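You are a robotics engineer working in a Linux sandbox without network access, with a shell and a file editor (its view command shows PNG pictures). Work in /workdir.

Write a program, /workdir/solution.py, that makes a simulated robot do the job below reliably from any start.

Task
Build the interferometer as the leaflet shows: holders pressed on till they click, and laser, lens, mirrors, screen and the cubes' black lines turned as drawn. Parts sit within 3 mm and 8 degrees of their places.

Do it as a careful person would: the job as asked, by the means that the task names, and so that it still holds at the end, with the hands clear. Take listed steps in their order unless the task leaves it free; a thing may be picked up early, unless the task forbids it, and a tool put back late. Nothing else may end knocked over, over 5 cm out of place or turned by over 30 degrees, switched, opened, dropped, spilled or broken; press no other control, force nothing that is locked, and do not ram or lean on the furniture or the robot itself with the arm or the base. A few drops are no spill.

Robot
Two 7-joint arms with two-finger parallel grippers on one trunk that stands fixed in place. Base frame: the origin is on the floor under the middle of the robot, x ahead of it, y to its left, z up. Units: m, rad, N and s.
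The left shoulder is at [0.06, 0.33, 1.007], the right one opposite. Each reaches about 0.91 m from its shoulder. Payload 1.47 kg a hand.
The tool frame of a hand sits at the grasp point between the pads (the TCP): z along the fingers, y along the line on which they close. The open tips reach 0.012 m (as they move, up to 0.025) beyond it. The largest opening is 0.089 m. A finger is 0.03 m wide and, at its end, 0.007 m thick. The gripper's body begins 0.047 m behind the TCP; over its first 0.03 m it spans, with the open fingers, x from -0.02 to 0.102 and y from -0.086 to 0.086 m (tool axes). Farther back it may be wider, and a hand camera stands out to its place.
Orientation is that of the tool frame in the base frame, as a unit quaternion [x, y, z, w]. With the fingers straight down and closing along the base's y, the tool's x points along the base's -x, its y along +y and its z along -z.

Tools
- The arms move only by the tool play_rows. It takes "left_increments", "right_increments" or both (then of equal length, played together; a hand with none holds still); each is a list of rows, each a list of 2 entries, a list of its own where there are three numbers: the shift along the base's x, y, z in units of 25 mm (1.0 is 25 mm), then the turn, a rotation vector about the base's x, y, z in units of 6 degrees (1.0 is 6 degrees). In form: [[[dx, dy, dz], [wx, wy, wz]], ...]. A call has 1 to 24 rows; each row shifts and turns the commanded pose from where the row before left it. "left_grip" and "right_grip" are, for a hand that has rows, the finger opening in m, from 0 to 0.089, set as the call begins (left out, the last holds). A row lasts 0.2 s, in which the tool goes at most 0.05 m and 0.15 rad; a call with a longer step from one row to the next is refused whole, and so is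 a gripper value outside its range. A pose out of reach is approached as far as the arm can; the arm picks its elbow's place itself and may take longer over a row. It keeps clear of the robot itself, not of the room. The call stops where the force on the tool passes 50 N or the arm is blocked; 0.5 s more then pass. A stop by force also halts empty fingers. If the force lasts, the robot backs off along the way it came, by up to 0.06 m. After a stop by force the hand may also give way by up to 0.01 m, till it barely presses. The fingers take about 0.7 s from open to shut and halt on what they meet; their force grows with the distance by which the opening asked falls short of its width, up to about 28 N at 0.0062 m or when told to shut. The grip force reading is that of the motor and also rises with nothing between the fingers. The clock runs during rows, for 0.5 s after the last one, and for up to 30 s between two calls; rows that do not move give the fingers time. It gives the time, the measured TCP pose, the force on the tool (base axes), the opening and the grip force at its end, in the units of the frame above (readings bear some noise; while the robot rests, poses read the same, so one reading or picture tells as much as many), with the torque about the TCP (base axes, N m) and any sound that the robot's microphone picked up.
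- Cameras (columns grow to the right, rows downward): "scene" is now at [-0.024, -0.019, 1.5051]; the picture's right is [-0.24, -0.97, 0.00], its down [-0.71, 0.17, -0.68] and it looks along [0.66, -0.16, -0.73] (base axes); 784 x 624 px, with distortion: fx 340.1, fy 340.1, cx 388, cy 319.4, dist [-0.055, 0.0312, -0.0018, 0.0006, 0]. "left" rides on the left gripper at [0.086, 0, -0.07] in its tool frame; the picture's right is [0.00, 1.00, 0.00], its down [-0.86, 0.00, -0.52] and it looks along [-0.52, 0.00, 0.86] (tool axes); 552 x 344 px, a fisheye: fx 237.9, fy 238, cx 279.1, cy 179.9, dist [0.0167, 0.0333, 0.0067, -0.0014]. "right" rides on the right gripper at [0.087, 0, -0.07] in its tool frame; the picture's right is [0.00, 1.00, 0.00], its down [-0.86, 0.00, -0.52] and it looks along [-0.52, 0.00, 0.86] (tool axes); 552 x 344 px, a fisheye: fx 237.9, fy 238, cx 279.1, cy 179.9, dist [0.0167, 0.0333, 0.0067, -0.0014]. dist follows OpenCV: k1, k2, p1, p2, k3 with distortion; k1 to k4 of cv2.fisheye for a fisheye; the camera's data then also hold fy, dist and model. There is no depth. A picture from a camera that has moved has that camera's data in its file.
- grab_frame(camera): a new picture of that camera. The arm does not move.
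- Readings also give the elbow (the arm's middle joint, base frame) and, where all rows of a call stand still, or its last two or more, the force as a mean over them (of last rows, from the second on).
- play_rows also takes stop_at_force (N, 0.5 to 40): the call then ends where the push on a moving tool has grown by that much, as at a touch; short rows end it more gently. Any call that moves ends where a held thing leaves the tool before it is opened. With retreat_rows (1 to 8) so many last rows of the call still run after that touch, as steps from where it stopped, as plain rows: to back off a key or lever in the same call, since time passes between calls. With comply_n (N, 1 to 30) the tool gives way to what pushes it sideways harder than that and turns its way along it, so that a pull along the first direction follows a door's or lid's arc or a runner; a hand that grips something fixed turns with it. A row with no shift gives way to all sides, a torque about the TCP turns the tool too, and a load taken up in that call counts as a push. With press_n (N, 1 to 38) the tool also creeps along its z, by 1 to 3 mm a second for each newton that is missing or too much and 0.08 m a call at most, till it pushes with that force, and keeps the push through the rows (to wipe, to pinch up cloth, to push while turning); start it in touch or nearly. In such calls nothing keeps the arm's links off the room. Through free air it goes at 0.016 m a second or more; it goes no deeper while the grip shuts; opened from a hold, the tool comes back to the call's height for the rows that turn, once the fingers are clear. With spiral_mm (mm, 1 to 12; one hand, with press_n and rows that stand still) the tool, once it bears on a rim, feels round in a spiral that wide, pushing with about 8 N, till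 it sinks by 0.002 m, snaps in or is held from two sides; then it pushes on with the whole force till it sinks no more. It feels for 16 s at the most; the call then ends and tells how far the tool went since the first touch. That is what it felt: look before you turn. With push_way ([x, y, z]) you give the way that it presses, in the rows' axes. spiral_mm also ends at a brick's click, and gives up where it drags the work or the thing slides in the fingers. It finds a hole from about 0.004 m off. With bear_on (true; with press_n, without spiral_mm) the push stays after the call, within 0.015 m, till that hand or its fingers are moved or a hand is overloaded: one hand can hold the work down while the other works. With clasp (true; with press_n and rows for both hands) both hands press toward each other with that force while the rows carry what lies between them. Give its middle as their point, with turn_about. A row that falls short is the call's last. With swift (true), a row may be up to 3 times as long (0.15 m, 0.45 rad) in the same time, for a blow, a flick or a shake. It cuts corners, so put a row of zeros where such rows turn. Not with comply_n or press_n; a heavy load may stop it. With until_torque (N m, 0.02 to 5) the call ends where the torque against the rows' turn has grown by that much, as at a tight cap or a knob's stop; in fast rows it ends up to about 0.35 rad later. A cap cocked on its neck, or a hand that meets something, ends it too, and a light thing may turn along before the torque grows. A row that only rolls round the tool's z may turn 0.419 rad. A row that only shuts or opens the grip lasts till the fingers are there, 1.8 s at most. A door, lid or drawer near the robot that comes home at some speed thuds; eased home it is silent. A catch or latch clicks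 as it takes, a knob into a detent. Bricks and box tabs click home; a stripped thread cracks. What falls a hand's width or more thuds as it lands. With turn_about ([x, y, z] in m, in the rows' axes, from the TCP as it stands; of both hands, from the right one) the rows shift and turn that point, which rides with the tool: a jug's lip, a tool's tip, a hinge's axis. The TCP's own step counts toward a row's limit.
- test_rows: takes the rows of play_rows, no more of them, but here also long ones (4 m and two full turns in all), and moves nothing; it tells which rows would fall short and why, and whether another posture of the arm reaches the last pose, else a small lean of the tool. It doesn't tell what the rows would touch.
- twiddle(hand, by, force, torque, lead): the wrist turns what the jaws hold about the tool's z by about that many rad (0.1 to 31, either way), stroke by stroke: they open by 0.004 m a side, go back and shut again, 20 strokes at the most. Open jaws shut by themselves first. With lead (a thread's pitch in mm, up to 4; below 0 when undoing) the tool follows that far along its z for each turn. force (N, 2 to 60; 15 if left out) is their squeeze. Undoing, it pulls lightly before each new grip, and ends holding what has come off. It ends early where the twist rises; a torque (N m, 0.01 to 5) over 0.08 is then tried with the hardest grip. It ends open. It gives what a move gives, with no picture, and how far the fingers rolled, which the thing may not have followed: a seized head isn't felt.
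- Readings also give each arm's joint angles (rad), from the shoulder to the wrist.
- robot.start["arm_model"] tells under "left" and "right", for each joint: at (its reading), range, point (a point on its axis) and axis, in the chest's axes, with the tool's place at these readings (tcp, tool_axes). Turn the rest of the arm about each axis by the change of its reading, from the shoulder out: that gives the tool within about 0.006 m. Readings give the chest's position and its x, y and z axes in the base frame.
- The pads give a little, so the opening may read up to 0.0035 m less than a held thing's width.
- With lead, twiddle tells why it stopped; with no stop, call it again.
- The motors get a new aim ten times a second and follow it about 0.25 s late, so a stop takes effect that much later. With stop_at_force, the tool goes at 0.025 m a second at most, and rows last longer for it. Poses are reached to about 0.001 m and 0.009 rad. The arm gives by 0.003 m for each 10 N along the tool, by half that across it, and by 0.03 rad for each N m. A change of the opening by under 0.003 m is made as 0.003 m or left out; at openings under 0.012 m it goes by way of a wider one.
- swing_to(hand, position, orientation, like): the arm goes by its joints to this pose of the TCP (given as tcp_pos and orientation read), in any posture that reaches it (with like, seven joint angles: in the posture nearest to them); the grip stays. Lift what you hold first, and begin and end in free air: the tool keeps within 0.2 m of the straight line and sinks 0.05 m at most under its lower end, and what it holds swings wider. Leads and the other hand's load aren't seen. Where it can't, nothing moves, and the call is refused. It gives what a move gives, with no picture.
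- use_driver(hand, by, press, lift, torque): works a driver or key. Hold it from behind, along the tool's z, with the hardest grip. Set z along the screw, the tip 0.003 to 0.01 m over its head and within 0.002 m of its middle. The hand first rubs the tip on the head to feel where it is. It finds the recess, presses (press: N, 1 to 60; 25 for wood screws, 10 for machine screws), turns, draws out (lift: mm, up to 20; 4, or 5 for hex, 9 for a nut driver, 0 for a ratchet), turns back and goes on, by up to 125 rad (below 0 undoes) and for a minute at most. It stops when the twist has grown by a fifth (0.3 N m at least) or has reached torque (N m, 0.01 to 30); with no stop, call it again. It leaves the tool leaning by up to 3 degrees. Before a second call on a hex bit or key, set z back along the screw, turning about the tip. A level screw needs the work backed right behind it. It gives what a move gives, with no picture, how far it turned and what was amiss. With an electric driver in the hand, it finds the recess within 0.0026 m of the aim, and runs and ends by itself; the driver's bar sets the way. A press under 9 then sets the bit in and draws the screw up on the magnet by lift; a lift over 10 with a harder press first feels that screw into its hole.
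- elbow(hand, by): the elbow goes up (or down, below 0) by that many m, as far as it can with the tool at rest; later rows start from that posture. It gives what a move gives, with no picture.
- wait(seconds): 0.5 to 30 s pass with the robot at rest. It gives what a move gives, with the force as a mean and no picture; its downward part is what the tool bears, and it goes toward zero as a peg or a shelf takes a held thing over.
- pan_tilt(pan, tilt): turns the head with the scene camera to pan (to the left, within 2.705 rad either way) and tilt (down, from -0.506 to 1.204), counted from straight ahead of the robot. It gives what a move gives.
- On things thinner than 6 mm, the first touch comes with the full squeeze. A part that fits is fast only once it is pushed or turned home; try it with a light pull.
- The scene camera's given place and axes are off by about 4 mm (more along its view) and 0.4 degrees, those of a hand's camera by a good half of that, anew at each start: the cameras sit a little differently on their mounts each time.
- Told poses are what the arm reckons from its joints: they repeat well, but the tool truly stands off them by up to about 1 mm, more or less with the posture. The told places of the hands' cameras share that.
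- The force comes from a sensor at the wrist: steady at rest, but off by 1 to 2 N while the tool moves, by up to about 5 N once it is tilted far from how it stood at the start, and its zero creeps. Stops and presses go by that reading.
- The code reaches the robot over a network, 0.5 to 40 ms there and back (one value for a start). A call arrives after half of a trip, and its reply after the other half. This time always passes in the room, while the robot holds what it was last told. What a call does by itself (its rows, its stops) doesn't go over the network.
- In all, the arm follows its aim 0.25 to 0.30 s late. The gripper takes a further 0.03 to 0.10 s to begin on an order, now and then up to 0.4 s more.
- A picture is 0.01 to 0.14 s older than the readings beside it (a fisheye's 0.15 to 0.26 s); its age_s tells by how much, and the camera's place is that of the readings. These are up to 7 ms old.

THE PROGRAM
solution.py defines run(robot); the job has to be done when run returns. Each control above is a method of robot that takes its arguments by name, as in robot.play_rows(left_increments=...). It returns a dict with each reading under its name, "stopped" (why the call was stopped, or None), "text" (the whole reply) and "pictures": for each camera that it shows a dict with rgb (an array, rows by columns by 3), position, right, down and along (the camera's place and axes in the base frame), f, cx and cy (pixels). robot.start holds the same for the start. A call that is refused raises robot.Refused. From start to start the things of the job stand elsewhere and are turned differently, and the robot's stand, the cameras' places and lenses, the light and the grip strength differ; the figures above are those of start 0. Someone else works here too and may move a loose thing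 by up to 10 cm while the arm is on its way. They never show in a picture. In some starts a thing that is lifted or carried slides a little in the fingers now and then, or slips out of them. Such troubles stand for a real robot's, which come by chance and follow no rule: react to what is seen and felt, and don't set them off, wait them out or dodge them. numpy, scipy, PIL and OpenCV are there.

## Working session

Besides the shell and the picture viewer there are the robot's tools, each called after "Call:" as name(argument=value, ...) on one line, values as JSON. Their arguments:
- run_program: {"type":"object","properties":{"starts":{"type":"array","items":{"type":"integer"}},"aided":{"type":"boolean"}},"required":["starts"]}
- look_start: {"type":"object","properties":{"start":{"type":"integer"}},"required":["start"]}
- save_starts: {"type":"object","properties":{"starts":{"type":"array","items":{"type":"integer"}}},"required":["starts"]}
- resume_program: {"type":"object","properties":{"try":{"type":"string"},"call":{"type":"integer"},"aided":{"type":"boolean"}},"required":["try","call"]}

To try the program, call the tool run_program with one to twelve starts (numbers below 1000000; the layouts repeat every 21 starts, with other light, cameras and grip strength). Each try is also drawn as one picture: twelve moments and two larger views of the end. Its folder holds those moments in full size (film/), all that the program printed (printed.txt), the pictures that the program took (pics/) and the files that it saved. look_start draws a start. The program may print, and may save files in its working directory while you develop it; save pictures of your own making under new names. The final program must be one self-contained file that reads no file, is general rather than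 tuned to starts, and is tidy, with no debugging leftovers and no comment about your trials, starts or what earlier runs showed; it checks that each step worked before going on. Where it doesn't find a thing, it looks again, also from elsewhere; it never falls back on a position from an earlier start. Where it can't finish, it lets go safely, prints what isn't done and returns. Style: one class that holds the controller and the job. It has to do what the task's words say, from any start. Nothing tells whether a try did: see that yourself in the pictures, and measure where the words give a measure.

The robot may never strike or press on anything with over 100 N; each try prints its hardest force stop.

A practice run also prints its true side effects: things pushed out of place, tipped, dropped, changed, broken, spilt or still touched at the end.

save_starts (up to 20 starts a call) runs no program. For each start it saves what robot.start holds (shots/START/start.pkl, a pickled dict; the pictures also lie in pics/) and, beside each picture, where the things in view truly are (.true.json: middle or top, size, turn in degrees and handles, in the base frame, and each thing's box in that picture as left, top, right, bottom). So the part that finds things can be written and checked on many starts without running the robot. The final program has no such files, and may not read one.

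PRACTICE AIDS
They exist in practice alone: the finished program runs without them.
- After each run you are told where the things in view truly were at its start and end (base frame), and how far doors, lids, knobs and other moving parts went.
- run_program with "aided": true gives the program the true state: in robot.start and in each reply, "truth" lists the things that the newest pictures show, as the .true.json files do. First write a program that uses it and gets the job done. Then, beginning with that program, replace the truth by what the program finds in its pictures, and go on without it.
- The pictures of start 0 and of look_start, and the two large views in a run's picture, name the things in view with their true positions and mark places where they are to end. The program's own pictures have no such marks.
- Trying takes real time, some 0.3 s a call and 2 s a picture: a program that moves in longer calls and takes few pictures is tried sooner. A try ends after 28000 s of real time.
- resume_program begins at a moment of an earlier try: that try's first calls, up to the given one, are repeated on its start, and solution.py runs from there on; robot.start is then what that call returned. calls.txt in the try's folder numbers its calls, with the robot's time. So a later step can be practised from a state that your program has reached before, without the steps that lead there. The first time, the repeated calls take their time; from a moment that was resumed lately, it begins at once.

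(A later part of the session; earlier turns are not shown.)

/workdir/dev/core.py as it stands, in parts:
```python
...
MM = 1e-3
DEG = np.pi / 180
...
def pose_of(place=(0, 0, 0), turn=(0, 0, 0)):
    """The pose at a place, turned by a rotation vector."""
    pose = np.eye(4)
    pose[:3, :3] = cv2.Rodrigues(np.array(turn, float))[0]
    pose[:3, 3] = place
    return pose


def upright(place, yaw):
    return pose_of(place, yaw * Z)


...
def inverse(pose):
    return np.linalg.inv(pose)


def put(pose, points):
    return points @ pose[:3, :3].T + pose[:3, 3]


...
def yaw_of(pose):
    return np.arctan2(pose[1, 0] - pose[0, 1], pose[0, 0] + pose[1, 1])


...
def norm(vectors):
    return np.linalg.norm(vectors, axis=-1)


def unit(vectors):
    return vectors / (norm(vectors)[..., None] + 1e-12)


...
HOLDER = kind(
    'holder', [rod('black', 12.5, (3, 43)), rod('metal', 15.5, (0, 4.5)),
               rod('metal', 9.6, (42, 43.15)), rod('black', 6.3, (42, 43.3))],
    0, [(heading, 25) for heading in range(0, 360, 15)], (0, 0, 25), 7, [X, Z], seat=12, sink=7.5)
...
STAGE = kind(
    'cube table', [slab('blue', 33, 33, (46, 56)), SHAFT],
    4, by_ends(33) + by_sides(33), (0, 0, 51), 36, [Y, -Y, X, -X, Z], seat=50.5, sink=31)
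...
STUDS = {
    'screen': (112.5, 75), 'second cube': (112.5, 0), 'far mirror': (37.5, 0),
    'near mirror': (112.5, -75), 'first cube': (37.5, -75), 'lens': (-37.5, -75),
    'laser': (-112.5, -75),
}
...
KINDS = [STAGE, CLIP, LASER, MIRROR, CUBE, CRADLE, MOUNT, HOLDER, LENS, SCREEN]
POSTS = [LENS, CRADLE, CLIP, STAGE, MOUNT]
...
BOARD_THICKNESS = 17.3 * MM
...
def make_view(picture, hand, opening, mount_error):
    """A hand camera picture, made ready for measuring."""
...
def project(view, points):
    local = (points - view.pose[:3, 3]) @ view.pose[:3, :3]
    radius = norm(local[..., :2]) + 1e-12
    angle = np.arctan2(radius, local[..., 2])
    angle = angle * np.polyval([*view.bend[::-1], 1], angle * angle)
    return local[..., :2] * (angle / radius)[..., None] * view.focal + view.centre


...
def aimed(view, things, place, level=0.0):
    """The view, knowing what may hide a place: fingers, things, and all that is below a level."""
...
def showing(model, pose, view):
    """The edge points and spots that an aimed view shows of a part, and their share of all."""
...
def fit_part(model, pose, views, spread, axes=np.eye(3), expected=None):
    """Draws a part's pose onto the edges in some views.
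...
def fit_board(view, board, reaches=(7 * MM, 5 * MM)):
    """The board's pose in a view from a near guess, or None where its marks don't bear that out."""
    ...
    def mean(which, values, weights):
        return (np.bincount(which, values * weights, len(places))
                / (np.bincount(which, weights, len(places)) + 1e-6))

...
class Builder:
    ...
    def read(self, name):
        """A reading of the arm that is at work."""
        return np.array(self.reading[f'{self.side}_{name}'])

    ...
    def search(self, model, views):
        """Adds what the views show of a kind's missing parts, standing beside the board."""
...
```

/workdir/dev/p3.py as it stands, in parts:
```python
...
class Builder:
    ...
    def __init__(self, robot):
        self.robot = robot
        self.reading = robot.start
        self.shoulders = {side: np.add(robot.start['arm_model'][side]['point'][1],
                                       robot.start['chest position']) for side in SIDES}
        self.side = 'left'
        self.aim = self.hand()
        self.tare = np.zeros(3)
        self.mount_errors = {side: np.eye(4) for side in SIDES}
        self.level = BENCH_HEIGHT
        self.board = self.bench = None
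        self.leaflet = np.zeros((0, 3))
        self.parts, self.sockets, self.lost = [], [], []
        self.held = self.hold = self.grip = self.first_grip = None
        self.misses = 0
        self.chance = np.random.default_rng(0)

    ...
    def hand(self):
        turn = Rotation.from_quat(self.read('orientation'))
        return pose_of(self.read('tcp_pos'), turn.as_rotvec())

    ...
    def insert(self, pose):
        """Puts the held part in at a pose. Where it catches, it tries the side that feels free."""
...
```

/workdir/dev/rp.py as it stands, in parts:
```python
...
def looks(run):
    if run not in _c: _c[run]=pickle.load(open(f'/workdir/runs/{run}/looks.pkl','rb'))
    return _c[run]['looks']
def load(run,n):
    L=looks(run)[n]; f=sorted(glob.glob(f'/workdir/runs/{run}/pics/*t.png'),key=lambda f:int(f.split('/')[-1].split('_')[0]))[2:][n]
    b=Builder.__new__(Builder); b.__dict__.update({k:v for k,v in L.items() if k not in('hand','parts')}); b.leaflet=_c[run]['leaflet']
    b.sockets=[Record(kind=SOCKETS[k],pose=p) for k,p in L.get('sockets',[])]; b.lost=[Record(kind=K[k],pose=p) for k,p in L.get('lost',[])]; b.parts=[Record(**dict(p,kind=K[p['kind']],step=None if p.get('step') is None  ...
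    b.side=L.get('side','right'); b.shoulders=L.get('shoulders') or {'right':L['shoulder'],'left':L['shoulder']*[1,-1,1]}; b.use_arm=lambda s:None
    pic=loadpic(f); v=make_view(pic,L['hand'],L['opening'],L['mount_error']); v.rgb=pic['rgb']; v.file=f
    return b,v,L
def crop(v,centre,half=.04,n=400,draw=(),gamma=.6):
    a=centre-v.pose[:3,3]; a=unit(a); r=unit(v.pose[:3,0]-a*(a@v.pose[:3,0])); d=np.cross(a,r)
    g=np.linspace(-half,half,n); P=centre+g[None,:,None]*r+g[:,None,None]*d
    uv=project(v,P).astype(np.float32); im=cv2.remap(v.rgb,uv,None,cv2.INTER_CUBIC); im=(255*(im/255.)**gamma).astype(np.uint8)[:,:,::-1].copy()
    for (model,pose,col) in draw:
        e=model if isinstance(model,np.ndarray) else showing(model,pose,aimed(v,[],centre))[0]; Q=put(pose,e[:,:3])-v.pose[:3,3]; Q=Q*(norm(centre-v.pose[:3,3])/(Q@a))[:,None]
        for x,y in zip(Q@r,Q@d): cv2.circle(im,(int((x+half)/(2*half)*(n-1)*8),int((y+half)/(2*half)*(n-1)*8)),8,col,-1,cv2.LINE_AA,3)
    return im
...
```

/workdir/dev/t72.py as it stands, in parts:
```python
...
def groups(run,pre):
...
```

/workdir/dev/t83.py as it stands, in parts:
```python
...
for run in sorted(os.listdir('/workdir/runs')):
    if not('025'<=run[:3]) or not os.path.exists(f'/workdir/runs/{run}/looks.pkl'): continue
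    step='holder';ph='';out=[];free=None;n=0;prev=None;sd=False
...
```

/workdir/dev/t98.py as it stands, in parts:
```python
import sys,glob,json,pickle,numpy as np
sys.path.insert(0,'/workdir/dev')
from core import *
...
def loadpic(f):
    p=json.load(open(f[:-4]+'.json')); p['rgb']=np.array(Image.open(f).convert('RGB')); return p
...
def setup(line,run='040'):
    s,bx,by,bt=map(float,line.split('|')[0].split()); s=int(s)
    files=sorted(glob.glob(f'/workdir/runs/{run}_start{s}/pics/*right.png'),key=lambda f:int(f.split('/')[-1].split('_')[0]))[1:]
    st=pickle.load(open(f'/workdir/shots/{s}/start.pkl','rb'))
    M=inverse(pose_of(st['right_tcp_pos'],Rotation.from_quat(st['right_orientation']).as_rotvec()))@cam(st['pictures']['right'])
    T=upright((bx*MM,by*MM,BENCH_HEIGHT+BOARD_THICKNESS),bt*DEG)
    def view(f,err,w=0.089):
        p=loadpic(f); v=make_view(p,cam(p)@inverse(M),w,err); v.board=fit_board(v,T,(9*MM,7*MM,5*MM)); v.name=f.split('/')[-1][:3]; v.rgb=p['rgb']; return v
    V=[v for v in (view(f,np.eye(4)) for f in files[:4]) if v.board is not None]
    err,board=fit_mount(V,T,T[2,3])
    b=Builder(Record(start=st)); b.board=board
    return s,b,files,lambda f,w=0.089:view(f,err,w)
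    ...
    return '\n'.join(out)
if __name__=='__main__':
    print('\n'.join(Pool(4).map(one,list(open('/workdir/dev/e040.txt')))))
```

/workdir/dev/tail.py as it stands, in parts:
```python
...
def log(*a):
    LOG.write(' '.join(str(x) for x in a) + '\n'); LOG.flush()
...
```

```bash
cd /workdir && cat > dev/t100.py <<'E'
import sys; sys.path.insert(0,'/workdir/dev')
from t98 import *
def views_of(d,pick):
    D=pickle.load(open(d+'/looks.pkl','rb')); L=D['looks']
    files=sorted(glob.glob(d+'/pics/*right.png'),key=lambda f:int(f.split('/')[-1].split('_')[0]))[1:]
    L=[l for l in L if l['side']=='right']; V=[]
    for l,f in zip(L,files):
        if pick(l):
            p=loadpic(f); v=make_view(p,l['hand'],l['opening'],l['mount_error']); B=upright((*l['board'][:2,3],l['level']+BOARD_THICKNESS),yaw_of(l['board']))
            v.board=fit_board(v,B); v.l=l; v.rgb=p['rgb']
            if v.board is not None: V.append(v)
    return V
def one(d):
    V=views_of(d,lambda l:l['phase']=='carry' and l['step'].split('@')[0] in [k.name for k in POSTS]+['holder'])
    out=[]; B=upright(V[-1].board[:3,3],yaw_of(V[-1].board)); K={k.name:k for k in KINDS}
    for v in V: v.pose=B@inverse(v.board)@v.pose
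    for i,stud in enumerate(STUDS):
        g=B@pose_of((*np.multiply(STUDS[stud],MM),0)); vs=[]
        for v in V:
            ps=v.l['parts']
            if not any(p['step']==i for p in ps): continue
            things=[Record(kind=K[p['kind']],pose=v.hand@v.l['grip'] if p['held'] else p['pose']) for p in ps if p['step']!=i]
            a=aimed(v,things,g[:3,3]+0.02*Z)
            if showing(HOLDER,g,a)[2]>0.4: vs.append(a)
        p=fit_part(HOLDER,g,vs,(3,3,1,3,3,0.01)); e=inverse(g)@p
        out.append(f'{stud[:4]} f{e[0,3]/MM:+.1f},{e[1,3]/MM:+.1f} t{put(e,0.043*Z)[0]/MM:+.1f},{put(e,0.043*Z)[1]/MM:+.1f}')
    return d[-3:]+' '+' | '.join(out)
if __name__=='__main__':
    print('\n'.join(Pool(4).map(one,sorted(glob.glob(f'/workdir/runs/{sys.argv[1]}_start*')))))
E
python3 dev/t100.py 042
```

```text
120 scre f+0.0,+0.4 t+0.5,-1.9 | seco f-0.4,+0.1 t+0.0,+0.0 | far  f-0.4,+0.1 t+0.1,-0.0 | near f+0.5,-0.3 t+0.1,-0.0 | firs f+0.1,+0.2 t+0.1,+0.0 | lens f-0.4,+0.2 t+0.1,-0.1 | lase f-0.0,+0.5 t+0.3,+0.2
121 scre f-0.0,+0.2 t+0.7,-0.6 | seco f+0.0,+0.3 t+0.0,-0.3 | far  f+0.2,+0.2 t+0.1,-0.1 | near f+0.4,-0.4 t+0.2,-0.8 | firs f+0.1,-0.2 t+0.2,-0.3 | lens f-0.4,+0.0 t-0.0,-0.5 | lase f+0.4,+0.4 t+0.3,+0.2
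122 scre f-0.4,+0.2 t+0.0,-0.8 | seco f-0.1,+0.2 t-0.1,+0.0 | far  f-0.3,+0.2 t+0.1,-0.0 | near f+0.1,-0.1 t+0.2,-0.1 | firs f+0.2,-0.2 t+0.1,+0.0 | lens f-0.4,-0.3 t+0.0,+0.0 | lase f+0.1,-0.0 t+0.2,+0.4
123 scre f-0.6,+0.1 t+0.1,-0.1 | seco f-0.3,+0.3 t+0.3,-1.6 | far  f-0.4,+0.1 t+0.1,-0.0 | near f+0.4,-0.4 t+0.2,-0.1 | firs f-0.0,-0.0 t+0.1,+0.0 | lens f+0.4,+0.6 t+0.1,-0.0 | lase f+0.1,+0.7 t+0.3,+0.1
124 scre f+0.4,+0.2 t+0.1,-0.0 | seco f+0.5,-0.1 t+0.0,+0.1 | far  f-0.4,-0.1 t+0.1,-0.0 | near f+0.0,-0.4 t-0.2,+0.2 | firs f-0.1,+0.2 t-0.2,+0.1 | lens f+0.3,+0.1 t+0.1,+0.0 | lase f-1.1,-0.5 t+0.2,+0.1
125 scre f-0.7,+0.3 t+0.0,-0.8 | seco f-0.3,+0.1 t+0.1,-0.0 | far  f-0.6,+0.0 t+0.1,-0.0 | near f+0.0,-0.1 t+0.2,-0.1 | firs f+0.4,-0.2 t+0.7,-0.3 | lens f-0.8,+0.5 t-0.2,+0.1 | lase f-0.1,+0.6 t+0.2,+0.1
126 scre f+0.4,+0.2 t+0.2,-0.2 | seco f+0.2,-0.3 t-0.1,-0.8 | far  f-0.2,+0.3 t+0.1,-0.1 | near f-0.3,+0.2 t+0.3,-0.2 | firs f+0.1,-0.0 t+0.2,-0.1 | lens f-0.2,+0.3 t+0.0,+0.0 | lase f+0.4,+0.9 t+0.3,+0.1
127 scre f+0.1,+0.3 t+0.1,-0.1 | seco f+0.0,-0.4 t+0.1,-0.8 | far  f+0.2,+0.1 t+0.0,-0.1 | near f-0.0,-0.5 t+0.1,+0.1 | firs f-0.2,-0.2 t+0.1,+0.0 | lens f-0.8,-0.3 t+0.0,-0.0 | lase f+0.5,+0.5 t+0.8,+0.0
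128 scre f-0.1,+0.2 t+0.7,-0.9 | seco f+0.4,+0.3 t+0.4,-0.3 | far  f-0.6,+0.2 t+0.1,-0.1 | near f+0.3,-0.2 t+0.2,-0.2 | firs f-0.2,+0.2 t-0.4,+0.1 | lens f-0.4,-0.2 t+0.1,-0.0 | lase f+0.3,+0.6 t+0.3,-0.2
129 scre f-0.0,-0.1 t+0.1,-0.1 | seco f-0.4,+0.3 t+0.1,-0.3 | far  f-0.6,+0.2 t+0.2,-0.9 | near f+0.1,-0.0 t+0.1,-0.1 | firs f+0.2,-0.1 t-0.0,+0.2 | lens f-0.3,+0.4 t+0.2,-0.0 | lase f+0.4,+0.5 t+0.5,-0.0
```

```bash
cd /workdir && python3 - <<'E'
import sys,pickle,glob; sys.path.insert(0,'/workdir/dev')
from core import *
for f in sorted(glob.glob('/workdir/runs/0[2-4]*/looks.pkl')):
    try: L=pickle.load(open(f,'rb'))['looks']
    except Exception as e: continue
    H={}
    for l in L:
        if not l.get('truth') or l['board'] is None: continue
        for t in l['truth']:
            if 'holder' in t['name'] and 0.776<t['centre'][2]<0.782:
                p=put(inverse(l['board']),np.array(t['centre']))[:2]/MM
                s=min(STUDS,key=lambda s:norm(p-STUDS[s]))
                if norm(p-STUDS[s])<5:
                    v=(t['tilt'],round(t['centre'][2]*1000))
                    if not H.get(s) or H[s][-1]!=v: H.setdefault(s,[]).append(v)
    if H: print(f.split('/')[-2],{k[:4]:v[:5] for k,v in H.items()})
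E
```

```text
027_start64 {'lens': [(0, 778)], 'near': [(0, 778)]}
028_start64 {'lens': [(0, 778)], 'near': [(0, 778)]}
029_start64 {'lens': [(0, 778)], 'near': [(0, 778)]}
033_start70 {'lase': [(0, 778)], 'firs': [(0, 778)]}
```

```bash
cd /workdir && cat > dev/t101.py <<'E'
import sys; sys.path.insert(0,'/workdir/dev')
from t100 import *
from PIL import ImageDraw
im=Image.new('RGB',(1600,900))
for i,s in enumerate((120,123,126,127)):
    d=f'/workdir/runs/042_start{s}'
    V=views_of(d,lambda l:(l['phase'],l['step']) in (('carry','holder@far mirror'),('release','cube table@second cube')))
    for j,v in enumerate((V[0],V[-1])):
        g=v.board@pose_of((*np.multiply(STUDS['second cube'],MM),0)); c=project(v,put(g,(0.02,0.035)[j]*Z)); w=(40,48)[j]
        x0,y0=int(c[0]-w),int(c[1]-w*1.125); k=200/w
        t=Image.fromarray(v.rgb).crop((x0,y0,x0+2*w,y0+int(2.25*w))).resize((400,450),Image.BICUBIC); dr=ImageDraw.Draw(t)
        for m,p in ((HOLDER,g),(STAGE,g@pose_of(0.012*Z)))[:j+1]:
            for px in (project(v,put(p,showing(m,p,aimed(v,[],g[:3,3]))[0][:,:3]))-[x0,y0]+0.5)*k: dr.ellipse([*(px-1),*(px+1)],fill='lime')
        dr.text((4,4),str(s),fill='yellow'); im.paste(t,(i*400,j*450))
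im.save('/workdir/v/hold042.png')
E
python3 dev/t101.py
```

```text
(no output)
```

View /workdir/v/hold042.png

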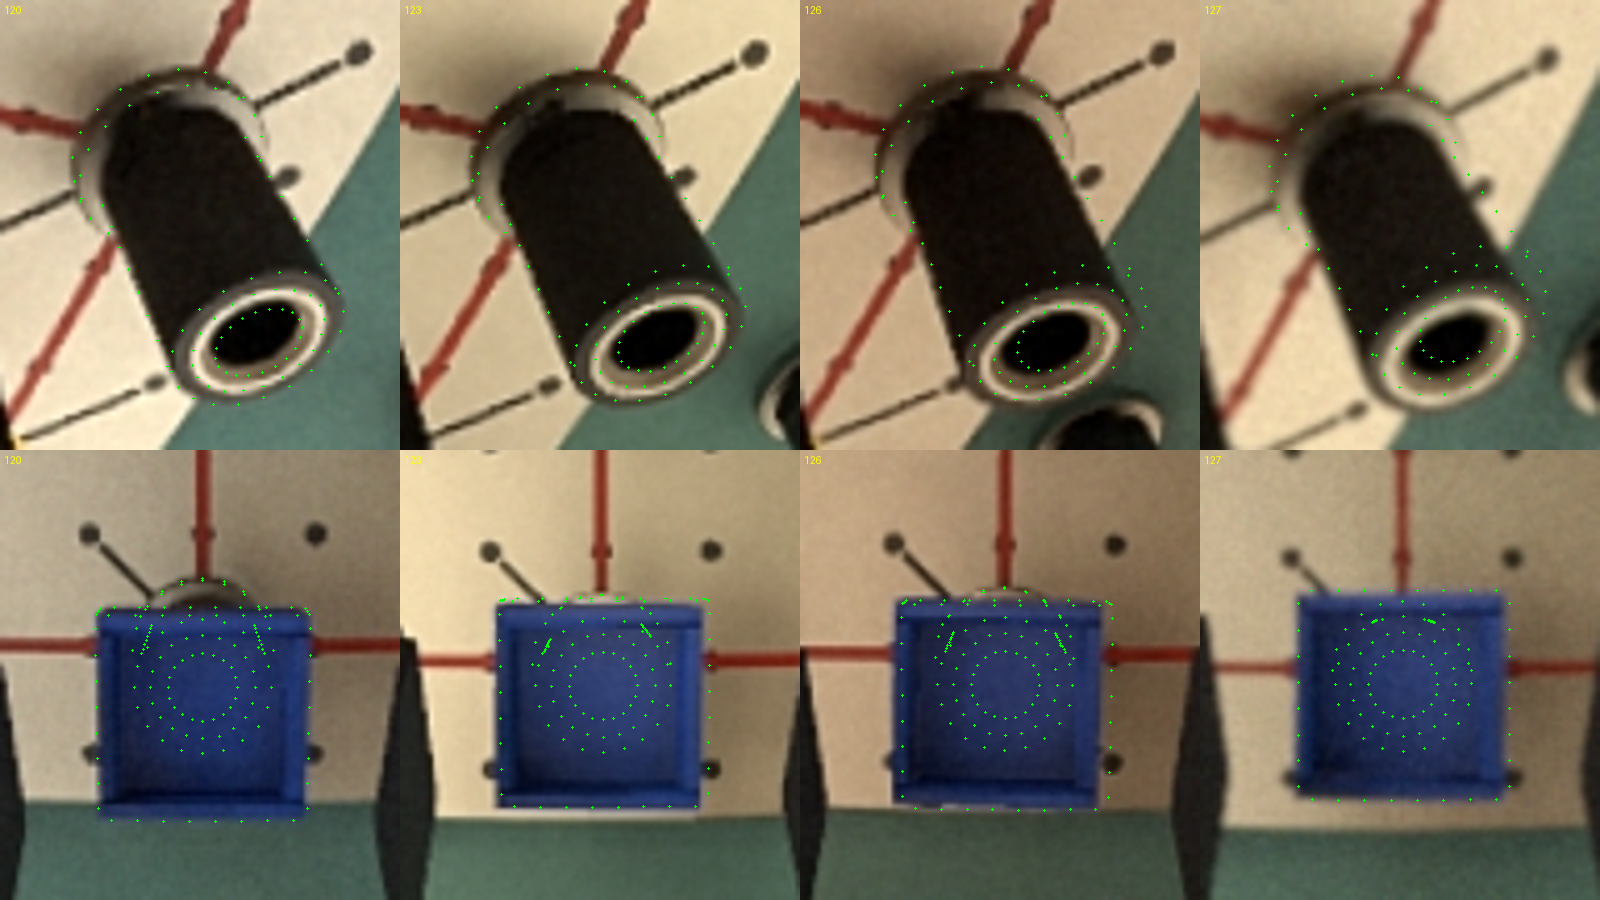

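```bash
cd /workdir && python3 - <<'E'
import sys,re,glob,pickle; sys.path.insert(0,'/workdir/dev')
from core import *
M=pickle.load(open('/workdir/shots/0/start.pkl','rb'))['arm_model']['right']
def fk(q):
    R=Rotation.identity()
    for a,q0,qi in zip(M['axis'],M['at'],np.radians(q)): R=R*Rotation.from_rotvec(np.array(a)*(qi-q0))
    return R
rows={}
for f in sorted(glob.glob('/workdir/runs/042_start*/log.txt')):
    txt=open(f).read()
    for blk in txt.split('== ')[1:]:
        if not blk.startswith('holder') or '- insert' not in blk: continue
        stud=blk.split('\n')[0].split('@')[1]; S=[]
        for l in blk.split('- insert')[1].split('- release')[0].split('\n'):
            m=re.search(r'\d+ \[(.*?)\] e \[(.*?)\] F \[(.*?)\] M \[(.*?)\].*Q \[(.*?)\]',l)
            if m: S.append([np.array(g.split(),float) for g in m.groups()])
        p0,q0=S[0][0],S[0][4]; r=unit((p0/1000-[0.06,-0.33,0])*[1,1,0]); t=np.cross(Z,r)
        for s in S:
            if s[2][2]>5: rows.setdefault(stud,[]).append((s[2][2],(fk(s[4])*fk(q0).inv()).as_rotvec()@t/DEG,(fk(s[4])*fk(q0).inv()).as_rotvec()@r/DEG,(s[0]-p0)@r,(s[2]-S[0][2])@r))
A=np.vstack(list(rows.values()))
for lo,hi in((5,12),(12,18),(18,24),(24,30),(30,45)):
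    a=A[(A[:,0]>lo)&(A[:,0]<=hi)]; print(lo,hi,len(a),'tilt outward deg, roll, radial mm, radial F',a[:,1:].mean(0).round(2),a[:,1:].std(0).round(2))
for k,v in rows.items():
    v=np.array(v); print(k,(v[:,0]@v[:,1:]/(v[:,0]@v[:,0])*25).round(2))
E
sed -n '/def row_between/,/^def within_reach/p' dev/core.py; sed -n '/def path_between/,/^def /p' dev/core.py; cat dev/mkstate.py; cat dev/h_few.py
```

```text
5 12 71 tilt outward deg, roll, radial mm, radial F [-0.21  0.01  0.2  -0.32] [0.88 0.47 0.57 0.92]
12 18 97 tilt outward deg, roll, radial mm, radial F [-0.75 -0.02 -0.23 -0.55] [0.85 0.54 0.61 1.49]
18 24 62 tilt outward deg, roll, radial mm, radial F [-1.29  0.11 -0.6  -0.28] [0.77 0.58 0.61 1.88]
24 30 25 tilt outward deg, roll, radial mm, radial F [-0.98 -0.19 -0.61 -0.26] [0.55 0.46 0.6  1.46]
30 45 2 tilt outward deg, roll, radial mm, radial F [-2.02 -0.48 -1.97 -1.53] [0.49 0.1  0.   0.33]
screen [-2.14  0.45 -1.1   0.2 ]
second cube [-1.6  -0.08 -0.79 -0.98]
far mirror [-0.81  0.37 -0.75 -0.18]
near mirror [-0.63 -0.21 -0.23 -1.39]
first cube [-1.12 -0.1   0.04 -0.95]
lens [-0.93 -0.25 -0.22 -0.1 ]
laser [-1.37 -0.26 -0.47 -0.61]
def row_between(start, goal):
    return [((goal - start)[:3, 3] / 0.025).round(6).tolist(),
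            (turn_of(goal @ inverse(start)) / (6 * DEG)).round(6).tolist()]


# ---------------------------------------------------------------- the job

REST = [[0.0, 0.0, 0.0], [0.0, 0.0, 0.0]]
TOLERANCE = 3 * MM
TRIES = 30  # at most, for one entry of the leaflet
MISSES = 15  # at most, without a good grip between them
STOPOVER_COST = 8
SIDES = 'left', 'right'
PARKING = {'left': (0.33, 0.48, 1.1), 'right': (0.45, -0.6, 1.05)}
HOME = {side: hand_pose((0.66, y, 1.05), 0, 20 * DEG) for side, y in zip(SIDES, (0.27, -0.27))}
OVERVIEW = [(-0.25, 0.02), (-0.03, -0.15), (0.28, -0.08), (0.24, 0.1)]  # in the board's frame


class Builder:
    """Drives the robot and builds the interferometer. A step that fails raises RuntimeError."""

    def __init__(self, robot):
        self.robot = robot
        self.reading = robot.start
        self.shoulders = {side: np.add(robot.start['arm_model'][side]['point'][1],
                                       robot.start['chest position']) for side in SIDES}
        self.side = 'left'
        self.aim = self.hand()
        self.tare = np.zeros(3)
        self.mount_errors = {side: np.eye(4) for side in SIDES}
        self.level = BENCH_HEIGHT
        self.board = self.bench = None
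        self.leaflet = np.zeros((0, 3))
        self.parts, self.sockets, self.lost = [], [], []
        self.held = self.hold = self.grip = self.first_grip = None
        self.misses = 0
        self.chance = np.random.default_rng(0)

    # ------------------------------------------------------------ moving

    @property
    def shoulder(self):
        return self.shoulders[self.side]

    def read(self, name):
        """A reading of the arm that is at work."""
        return np.array(self.reading[f'{self.side}_{name}'])

    def play(self, rows, opening=None, **options):
        options[f'{self.side}_increments'] = rows
        if opening:
            options[f'{self.side}_grip'] = float(min(opening, WIDE_OPEN))
        self.reading = self.robot.play_rows(**options)

    def hand(self):
        turn = Rotation.from_quat(self.read('orientation'))
        return pose_of(self.read('tcp_pos'), turn.as_rotvec())

    def force(self):
        return self.read('force') - self.tare

    def bearing(self, place):
        return np.arctan2(*(place - self.shoulder)[1::-1])

    def move(self, *goals, stride=0.04, opening=None, touch=None, rests=1):
        """Takes the hand through some poses. Tells whether it got there without a stop."""
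        poses = [self.aim]
        for goal in goals:
            for pose in path_between(poses[-1], goal, self.shoulder, stride):
                poses += path_between(poses[-1], within_reach(self.shoulder, pose), self.shoulder,
                                      0.048, 0.145)
            poses.append(poses[-1])
        poses = poses[:-1] + poses[-1:] * rests
        options = {'stop_at_force': touch} if touch else {}
        for first in range(0, len(poses) - 1, 24):
            batch = poses[first:first + 25]
            rows = list(map(row_between, batch, batch[1:]))
            self.play(rows, None if self.held else opening, **options)
            self.aim = batch[-1]
            if self.reading['stopped'] or not (is_near(self.aim, self.hand(), gap=0.015)
                                               or norm(self.force()) > 8):
                self.aim = self.hand()
                return False
        return True

    def go(self, *goals, **how):
        """A move through free air, which has to arrive."""
        if not self.move(*goals, **how):
            raise RuntimeError(self.reading['stopped'] or 'the arm fell short')
        error = inverse(self.aim) @ self.hand()
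        share = 0.5 if norm(error[:3, 3]) < 2.5 * MM else 0.9
        self.aim = self.aim @ pose_of(share * error[:3, 3], share * turn_of(error))

    def go_exactly(self, goal, tolerance=0.8 * MM, **how):
        for _ in range(3):
            error = inverse(goal) @ self.hand()
            if norm(error[:3, 3]) > tolerance or norm(turn_of(error)) > tolerance / 0.1:
                self.go(goal, **how)

    def set_fingers(self, opening):
        self.play([REST] * 3, opening)

    def others(self, part=None):
        return [other for other in self.parts if other is not part and other is not self.held]

    def raised(self, hand, lowest):
        """A pose over the hand's at which something, now at the height `lowest`, clears all."""
        tops = [part.pose[2, 3] + part.kind.height * max(0, part.pose[2, 2])
                for part in self.others()]
        return shifted(hand, max(0, max(tops + [self.level + 0.085]) + 0.015 - lowest) * Z)

    def lowest(self, hand):
        """The lowest height of the hand at a pose, with what it holds."""
        points = corners_of(hand_boxes(0.03))
        if self.held:
            points = np.vstack([points, put(self.grip, self.held.kind.corners)])
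        return put(hand, points)[:, 2].min()

    def clear(self, hand):
        """A pose over the hand's at which the hand and what it holds are above all things."""
        return self.raised(hand, self.lowest(hand))

    def swing_home(self):
        """Swings the arm to a pose high over the table, with its elbow up."""
        home = HOME[self.side]
        self.reading = self.robot.swing_to(
            hand=self.side, position=home[:3, 3].tolist(), like=[0, 0, 0, 1.6, 0, 1.3, 0],
            orientation=Rotation.from_matrix(home[:3, :3]).as_quat().tolist())
        self.aim = self.hand()

    def unwind(self):
        """Gets the arm out of a twisted posture, well above the table."""
        height = HOME[self.side][2, 3]
        self.move(shifted(self.aim, (height - self.aim[2, 3]) * Z), stride=0.025)
        if self.hand()[2, 3] > height - 0.05:
            self.swing_home()

    def use_arm(self, side):
        """Has an arm at work over the table, and the other one parked beside the robot."""
        if side != self.side:
            place, roll = PARKING[self.side], heading_of(self.aim) - self.bearing(self.aim[:3, 3])
            self.move(self.clear(self.aim), hand_pose(place, self.bearing(place) + roll))
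            self.side = side
            self.aim = self.hand()
            self.swing_home()

    def travel(self, goal, **how):
        """Up, across and down to a pose. A hand that leans far straightens up for the way."""
        if not self.held and np.abs(self.read('joint angles'))[[2, 4]].max() > 80 * DEG:
            self.unwind()
        ends = [self.aim, goal]
        way = [self.clear(end) for end in ends]
        if max(end[2, 2] for end in ends) > -np.cos(47 * DEG):
            way[1:1] = [self.clear(hand_pose(end[:3, 3], heading_of(end))) for end in way]
        way = [pose for pose in way if not any(np.allclose(pose, end, atol=MM) for end in ends)]
        self.go(*way, goal, rests=3, **how)
        self.tare = self.read('force')

    def ease(self):
        """Takes the push off the hand, which stays where it is."""
        for _ in range(3):
            if norm(self.force()) > 3:
                self.move(self.hand(), stride=0.006)

    # ------------------------------------------------------------ looking

    def look(self):
        """A view from where the hand is. It also follows the board, where that shows."""
        picture = self.robot.grab_frame(camera=self.side)['pictures'][self.side]
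        view = make_view(picture, self.hand(), self.read('width'), self.mount_errors[self.side])
        top, view.board, yaws = self.level + BOARD_THICKNESS, None, np.arange(-180, 180, 2.5) * DEG
        if self.board is not None:
            view.board = fit_board(view, upright((*self.board[:2, 3], top), yaw_of(self.board)))
            yaws = yaws[np.abs(wrap(yaws - yaw_of(self.board))) < 45 * DEG]
        if view.board is None:
            view.board = fit_board(view, search_board(view, top, yaws), (9 * MM, 7 * MM, 5 * MM))
        if view.board is not None:
            self.set_board(view.board)
        return view

    def set_board(self, board):
        for part in self.parts:
            if part.step:
                part.pose = board @ inverse(self.board) @ part.pose
        self.board = board

    def look_at(self, place, distance=0.27, swing=0.0, slant=False):
        """A view of a place from above or aslant, with the hand turned by `swing` from ahead."""
        def stand(back, lean):
            hand = hand_pose(place + back * inward, heading, lean * DEG)
            return Record(hand=self.clear(hand @ pose_of(-CAMERA - distance * sight)),
                          cost=30 * back + lean / 100)

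        def trouble(option):
            return (min(strain(self.shoulder, option.hand), 99)
                    + 99 * (clearance(option.hand, WIDE_OPEN, self.leaflet) < 0.03))

        sight = unit(np.array([-0.6, 0, 0.8] if slant else [-0.3, 0, 0.95]))
        inward, heading = unit((self.shoulder - place) * [1, 1, 0]), self.bearing(place) + swing
        stands = [stand(back, lean) for back in np.arange(0, 0.4, 0.02)
                  for lean in range(0 if slant else 10, 46, 5)]
        self.travel(next(by_cost(stands, trouble)).hand, opening=WIDE_OPEN)
        return self.look()

    def look_around(self, place):
        """Close views of a place, aslant from three sides and from above."""
        side = np.sign(wrap(heading_of(self.aim) - self.bearing(place))) or 1
        offset = self.chance.uniform(-25, 25)
        return [self.look_at(place, 0.19, (side * swing + offset) * DEG, slant)
                for swing, slant in ((115, True), (50, False), (0, True), (-115, True))]

    def on_board(self, x, y, z=0.0):
        return put(self.board, np.array([x, y, z]))

    def find_board(self):
        """Finds the board from high above. Gives the view that shows it."""
        for aside in (0, 0.17, -0.15):
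            self.travel(shifted(HOME[self.side], aside * Y), opening=WIDE_OPEN)
            view = self.look()
            if view.board is not None:
                return view
        raise RuntimeError('the board was not found')

    def calibrate(self):
        """Measures how the camera sits on the hand, by the board's dots and a touch of its top."""
        self.use_arm('right')
        views = [self.find_board()]
        board = upright(self.board[:3, 3], yaw_of(self.board))
        for swing in (-100, 100, 0):
            hand = hand_pose(put(board, np.array([0, -0.05, 0.16])),
                             yaw_of(board) + (90 + swing) * DEG)
            self.go(hand, rests=3)
            views.append(self.look())
        if any(view.board is None or norm((view.board - board)[:3, 3]) > 0.015 for view in views):
            raise RuntimeError('the views of the board disagree')
        seen = fit_mount(views, board)[1][2, 3]
        top = shifted(hand, (seen + tip_length(0.02) - hand[2, 3]) * Z)
        self.go(shifted(top, 0.01 * Z), opening=0.02)
        missed = self.move(shifted(top, -0.012 * Z), stride=0.002, touch=3)
        felt = self.hand()[2, 3] - tip_length(0.02)
        self.go(shifted(hand, -0.04 * Z), opening=WIDE_OPEN, rests=3)
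        if missed or self.look().board is None or norm((self.board - board)[:3, 3]) > 0.015:
            raise RuntimeError('the board was not felt where it was seen')
        self.mount_errors['right'], self.board = fit_mount(views, board, felt)
        self.level = self.board[2, 3] - BOARD_THICKNESS
        for view in views:
            view.pose = view.told @ self.mount_errors['right']
        return views

    def is_on_board(self, points, margin=0.0):
        return (np.abs(put(inverse(self.board), points)[..., :2]) < BOARD_SIZE / 2 + margin).all(-1)

    def bench_margin(self, place):
        """How far a place is within the table's edge."""
        return cv2.pointPolygonTest(self.bench, tuple(map(float, place[:2])), True)

    def floor_under(self, points):
        """The height of the table, the board or a rack's plate under some points."""
        floor = BOARD_THICKNESS * self.is_on_board(points)
        for socket in self.sockets:
            local = (points - socket.pose[:3, 3]) @ socket.pose[:3, :2]
            on_plate = (np.abs(local) < -socket.kind.corners[0, :2]).all(-1)
            floor = np.maximum(floor, RACK_FLOOR * on_plate)
        return self.level + floor

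    def loose(self, model):
        return [part for part in self.parts if part.kind is model and not part.step]

    def missing(self, model):
        return (sum(step.kind is model for step in STEPS)
                - sum(part.kind is model for part in self.parts))

    def search(self, model, views):
        """Adds what the views show of a kind's missing parts, standing beside the board."""
        mirrors = np.array([part.pose[:2, 3] for part in self.loose(MIRROR)])

        def allowed(place):
            if model is SCREEN and len(mirrors) and norm(mirrors - place[:2]).min() > 0.13:
                return False
            return self.bench_margin(place) > 0.008 and not self.is_on_board(place)

        floor = self.level + (RACK_FLOOR if model in RACKED else 0)
        self.parts += search_parts(model, views, floor, self.parts, allowed)[:self.missing(model)]

    def survey(self, views):
        """Looks over the table around the board, and from further sides while parts are missing."""
        for swing in (0, 70 * DEG, -70 * DEG):
            views = views + [self.look_at(self.on_board(*spot), swing=swing) for spot in OVERVIEW]
            if self.bench is None:
                self.bench = bench_outline(views, self.level)
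                self.leaflet = leaflet_points(views, self.board, self.level)
            for model in KINDS:
                if self.missing(model):
                    self.search(model, views)
            if not any(self.missing(model) for model in KINDS):
                break
        self.sockets = [self.socket_of(part) for part in self.parts if part.kind in RACKED]

    def socket_of(self, part):
        """The socket in which a part stands. The racks lie about the same way as the board."""
        yaw = yaw_of(self.board) + wrap(yaw_of(part.pose) - yaw_of(self.board), 90 * DEG)
        return Record(kind=SOCKETS[part.kind.name], pose=upright(part.pose[:3, 3], yaw))
< truncated lines 315-683 >
...eError('it has slipped out')
        view = self.look()
        self.measure_grip(view)
        return view

    def seat(self, step, spin):
        """The pose in which a step's part goes onto what stands on its stud."""
        goal, below = self.drawn(step, spin), self.stack(step.stud)
        if len(below) < 2:
            return goal
        post = below[-1]
        place = put(post.pose, post.kind.seat * Z)
        return upright((*place[:2], goal[2, 3]), yaw_of(goal) + self.askew(post))

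    def askew(self, part):
        """How far a part is turned from the way that its step has it."""
        return wrap(yaw_of(part.pose) - yaw_of(self.drawn(part.step)), 2 * np.pi / part.kind.ways)

    def sees_seat(self, step, view):
        """Whether a view shows what is to bear the held part. It notes a post that has turned."""
        below = self.stack(step.stud)
        if not below:
            return view.board is not None
        base = below[-1]
        things = self.others(base) + [self.held]
        score, pose = locate(base.kind, base.pose, [view], things, 0.002, 30, SEATED)
        if score > 1.5 * LIKE and base.kind.ways and not is_near(base.pose, pose, 3 * DEG):
            base.pose = pose
        return view.board is not None or score > 1.5 * LIKE

    def carry(self, step):
        """Brings the held part over its place and measures both. Gives the spin to put it in at."""
        for attempt in range(4):
            effort, spin = self.best_spin(step, self.hold, self.obstacles(self.held))
            if effort == np.inf:
                raise RuntimeError('it cannot be put in as it is held')
            seat = self.seat(step, spin)
            if not self.sees_seat(step, self.hover(seat)) and not attempt:
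                self.find_board()
            elif is_near(seat, self.seat(step, spin)):
                return spin
        raise RuntimeError('it keeps moving')

    def short_of(self, pose):
        """How far the held part is above a pose."""
        if not self.is_gripping():
            raise RuntimeError('it has slipped out')
        return (self.hand() - self.hand_for(pose))[2, 3]

    def touch_down(self, pose):
        """Lowers the held part to a pose, or a little past it. Tells whether it met something."""
        return not self.move(self.hand_for(pose, -8 * MM), stride=0.005, touch=4)

    def bear_down(self, by):
        """Pushes the held part down by a step. Tells whether the arm went on unstopped.

        The arm gives under load and would push outward, so the step leans toward the shoulder
        and follows the sideways force.
        """
        down = -Z - 0.3 * unit((self.aim[:3, 3] - self.shoulder) * [1, 1, 0])
        push = by * down + 0.15 * MM * self.force() * [1, 1, 0]
        return self.move(shifted(self.aim, push), stride=0.004)

    def is_fast(self, pose):
        """Whether the held part is down at a pose and withstands a light pull there."""
        self.ease()
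        return self.short_of(pose) < 4 * MM and not self.move(
            shifted(self.hand(), 0.015 * Z), stride=0.003, touch=7)

    def click_on(self, pose):
        """Presses the held holder onto the stud at a pose. Tells whether it clicked, or is fast."""
        self.touch_down(pose)
        unstopped = True
        while 'snap' not in self.reading['text']:
            if not unstopped or self.force()[2] > 43 or self.short_of(pose) < -0.018:
                return self.is_fast(pose)
            unstopped = self.bear_down(7 * MM if self.force()[2] < 25 else 4 * MM)
        return True

    def is_in(self, pose):
        return abs(self.short_of(pose)) < max(0.5 * self.held.kind.sink, 3 * MM)

    def sink_in(self, pose):
        """Lowers the held part into its seat, pushing where it catches. Tells whether it is in."""
        touched = self.touch_down(pose)
        for _ in range(6):
            short = self.short_of(pose)
            if short < 2 * MM or self.force()[2] > 12 or not self.bear_down(5 * MM):
                break
            if self.short_of(pose) < short - 2 * MM and self.force()[2] < 4:
                self.touch_down(pose)
        return touched and self.is_in(pose)

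    def ease_off(self, middle):
        """Eases off a rim. Tells by the torque where the held part bore on it, from its middle."""
        force, torque = self.read('force'), self.read('torque')
        self.ease()
        force, torque = force - self.read('force'), torque - self.read('torque')
        return np.cross(Z, torque - np.cross(middle - self.hand()[:3, 3], force)) / max(force[2], 8)

    def has_slid_in(self, pose):
        """Measures the grip anew. Tells whether the part is in, as it has slid in the fingers."""
        grip = self.grip
        self.measure_grip(self.look())
        if self.is_in(pose):
            return True
        if self.short_of(pose) < 0:  # it cannot be below its seat, so the picture has misled
            self.grip = grip
        return False

    def insert(self, pose):
        """Puts the held part in at a pose. Where it catches, it tries the side that feels free."""
        model, offsets = self.held.kind, lattice(np.arange(-8, 8.1, 0.5), range(-2, 3))
        doubts = np.abs(offsets) @ [0.4, 1, 0]
        offsets = put(upright(0 * Z, heading_of(self.aim)), offsets * MM)
        self.go(self.hand_for(pose, model.sink + 0.004), stride=0.005, touch=5)
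        for _ in range(7):
            offset = offsets[doubts.argmin()]
            goal = shifted(pose, offset)
            self.go_exactly(self.hand_for(goal, model.sink + 0.004), stride=0.01)
            if self.click_on(goal) if model is HOLDER else self.sink_in(goal):
                return
            catch = self.ease_off(put(pose, model.sink * Z))
            doubts += 4 * np.exp(-(norm(offsets - offset) / (1.2 * MM)) ** 2)
            if model is not HOLDER:
                doubts += np.clip(unit(offsets - offset) @ catch / (5 * MM), -1.5, 1.5)
                if self.has_slid_in(goal):
                    return
        raise RuntimeError('it does not go home')

    def centre(self, step, spin):
        """Turns the seated part as drawn, and moves it off the walls of its seat.

        A part that touches a wall springs back when it is let go, and may stay leaning. The screen
        is eased off the floor, so that its foot follows. A mirror is drawn forward a little, which
        rights its mount: that is heavy at the back.
        """
        if step.kind is SCREEN:
            self.go(shifted(self.hand(), 1.5 * MM * Z), stride=0.006, rests=3)
        pose = self.drawn(step, spin) @ pose_of(-1.2 * MM * Y * (step.kind is MIRROR))
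        goal = self.hand_for(pose, self.short_of(pose))
        for _ in range(6):
            self.go(goal, stride=0.006, rests=3)
            error, push = (self.hand() - goal)[:3, 3], self.force() * [1, 1, 0]
            if norm(push) > 1:
                goal = shifted(goal, error + 0.8 * MM * unit(push))
            elif abs(error @ pose[:3, 1]) < 0.45 * MM:
                break

    def release(self, pose):
        """Lets go of the part that rests at a pose, and draws back."""
        part = self.held
        self.ease()
        self.set_fingers(self.hold.opening)
        self.held, part.pose = None, pose
        self.go(self.above(part, self.aim), stride=0.012, rests=3)

    def set_down(self, step, pose):
        """Sets the held part down, on the table or in a socket, to take it anew."""
        part, board = self.held, self.board
        self.hover(pose)
        if not is_near(board, self.board, gap=0.01):
            raise RuntimeError('the board has moved')
        if self.is_on_board(pose[:3, 3]):
            pose = upright(self.drawn(step)[:3, 3], yaw_of(pose))
        if self.is_seated(pose):
            self.insert(pose)
        else:
            self.go_exactly(self.hand_for(pose, 0.012))
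            self.move(self.hand_for(pose, -0.02), stride=0.004, touch=3)
        self.release(pose)
        self.lose(part)

    def put_away(self, step):
        """Sets the held part down: standing or lying if it can be, else just as it hangs."""
        points, plans = self.obstacles(self.held), []
        for goals in self.resting_places(step, points):
            plans += [changed(plan, cost=plan.cost + 5 * (not is_standing(goals[0])))
                      for plan in self.stopovers([self.hold], goals, points)]
        plan = next(by_cost(plans, lambda plan: self.chance.uniform(0, 2 * self.misses)), None)
        if plan and self.misses < 5:
            return self.set_down(step, plan.stopover)
        spot = self.chance.choice(self.free_spots(points)[:3])
        hand = hand_pose(spot, self.bearing(spot), 15 * DEG)
        return self.set_down(step, shifted(hand, (spot[2] - self.lowest(hand)) * Z) @ self.grip)

    def check(self, part, step, views):
        """Books a part if it sits as drawn, by the views or else by a closer look all round."""
        model, top = step.kind, pose_of(step.kind.height * Z)
        spin = yaw_of(part.pose) - yaw_of(self.drawn(step))
        spin -= wrap(spin, 2 * np.pi / model.ways)
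        for closer in (False, True):
            if closer:
                views = self.look_around(put(part.pose, model.middle))
            goal = self.drawn(step, spin)
            score, pose = locate_seated(model, goal, views, self.others(part))
            is_down = score > LIKE and is_near(goal @ top, pose @ top, 5 * DEG)
            if is_down and not model.seat:  # with its height known, its place shows more exactly
                pose = locate(model, goal, views, self.others(part), TOLERANCE, 0)[1]
            if is_down and norm((pose - goal)[:2, 3]) < TOLERANCE:
                part.pose, part.step = pose, step
                return True
        part.pose, part.step = pose, None
        if score < 1.8 * LIKE:
            self.lose(part)
        return False

    def leave(self, step, spin):
        """Lets go of the seated part and checks it.

        A post may tip within its holder's play. The top part is then gripped again and set right.
        """
        part = self.held
        for again in (False, True, True):
            if again:
                part.step = None
                self.travel(self.above(part, part.pose @ self.hold.hand), opening=self.hold.opening)
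                self.take(part)
            self.centre(step, spin)
            self.release(self.drawn(step, spin))
            if not self.check(part, step, [self.look()]):
                raise RuntimeError('it does not sit as drawn')
            if step.kind.seat or norm((part.pose - self.drawn(step))[:2, 3]) < 0.6 * TOLERANCE:
                break

    def build(self, step):
        """Does an entry of the leaflet, or moves its part on toward that."""
        if not self.held:
            part = self.approach(step)
            if not self.hold.width:
                return self.drag(part)
            self.take(part)
            if self.hold.stopover is not None:
                return self.set_down(step, self.hold.stopover)
        elif self.misses > 1:
            return self.put_away(step)
        part, spin = self.held, self.carry(step)
        self.insert(self.seat(step, spin))
        if step.kind is HOLDER:
            part.step = step
            return self.release(self.drawn(step, spin))
        return self.leave(step, spin)

    def inspect(self):
        """Looks at the top part on each stud. What doesn't sit as drawn is to be done again."""
        views = [self.look_at(self.on_board(x, y, 0.06), 0.19)
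                 for x, y in ((-0.07, -0.075), (0.075, -0.06), (0.1, 0.04))]
        for stud in STUDS:
            part = self.stack(stud)[-1]
            nearest = sorted(views, key=lambda view: norm((view.pose - part.pose)[:3, 3]))
            self.check(part, part.step, nearest[:2])

    def recover(self):
        """Gets the hand clear after a mishap."""
        self.ease()
        self.misses += 1
        if self.held and not self.is_gripping():
            self.held.pose = self.hand() @ self.grip
            self.lose(self.held)
            self.held = None
        self.move(self.clear(self.aim), stride=0.012)

    def attempt(self, what, action, *arguments):
        """Does something. Where that goes wrong, it says so, recovers and gives None."""
        try:
            return action(*arguments)
        except (RuntimeError, self.robot.Refused) as trouble:
            print(f'{what}: {trouble}')
            self.recover()
            return None

    def assemble(self):
        """Works through the leaflet in its order, till all is done or one entry keeps failing.

        An entry that gives trouble waits for the others in its picture, which makes room.
        """
        tries = [0] * len(STEPS)
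        while self.undone() and max(tries) < TRIES and self.misses < MISSES:
            if not self.held:
                step = min(self.undone(), key=lambda s: (s.picture, tries[STEPS.index(s)] // 4))
            tries[STEPS.index(step)] += 1
            self.attempt(name_of(step), self.build, step)
            if not self.undone():
                self.attempt('the last look', self.inspect)
        for _ in range(3):
            if self.held:
                self.attempt('letting go', self.put_away, step)

    def prepare(self):
        """Finds the board and the parts. Tells whether there are any."""
        self.survey(self.calibrate())
        return bool(self.parts)

    def run(self):
        if any(self.attempt('the first look', self.prepare) for _ in range(6)):
            self.assemble()
        self.move(shifted(self.clear(self.aim), 0.05 * Z))
        for step in self.undone():
            print('not done:', name_of(step))


def name_of(step):
    return f'the {step.kind.name} for the {step.stud}'


def run(robot):
    Builder(robot).run()
def path_between(start, goal, shoulder, stride, sweep=0.13):
    """Poses in short steps from one to another, turning about z the way that the wrist allows."""
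    ahead = np.arctan2(*((start + goal)[:3, 3] / 2 - shoulder)[1::-1])
    spin = wrap(heading_of(goal) - ahead) - wrap(heading_of(start) - ahead)
    tilt, shift = turn_of(upright(0 * Z, -spin) @ goal @ inverse(start)), (goal - start)[:3, 3]
    count = int(np.ceil(max(norm(shift) / stride, (np.hypot(spin, norm(tilt))
                                                   + abs(tilt[2])) / sweep, 1e-6)))
    return [upright(start[:3, 3] + share * shift, share * spin) @ pose_of(turn=share * tilt)
            @ shifted(start, -start[:3, 3]) for share in np.arange(1, count + 1) / count]


def row_between(start, goal):
import sys,pickle
sys.path.insert(0,'/workdir/dev')
D=pickle.load(open(f'/workdir/runs/{sys.argv[1]}/looks.pkl','rb')); L=D['looks'][int(sys.argv[2])]
open('/workdir/solution.py','a').write('STATE = %r\n'%pickle.dumps(dict(look=L,leaflet=D['leaflet']))); print('call',L['call'])
TRIES = 9
```

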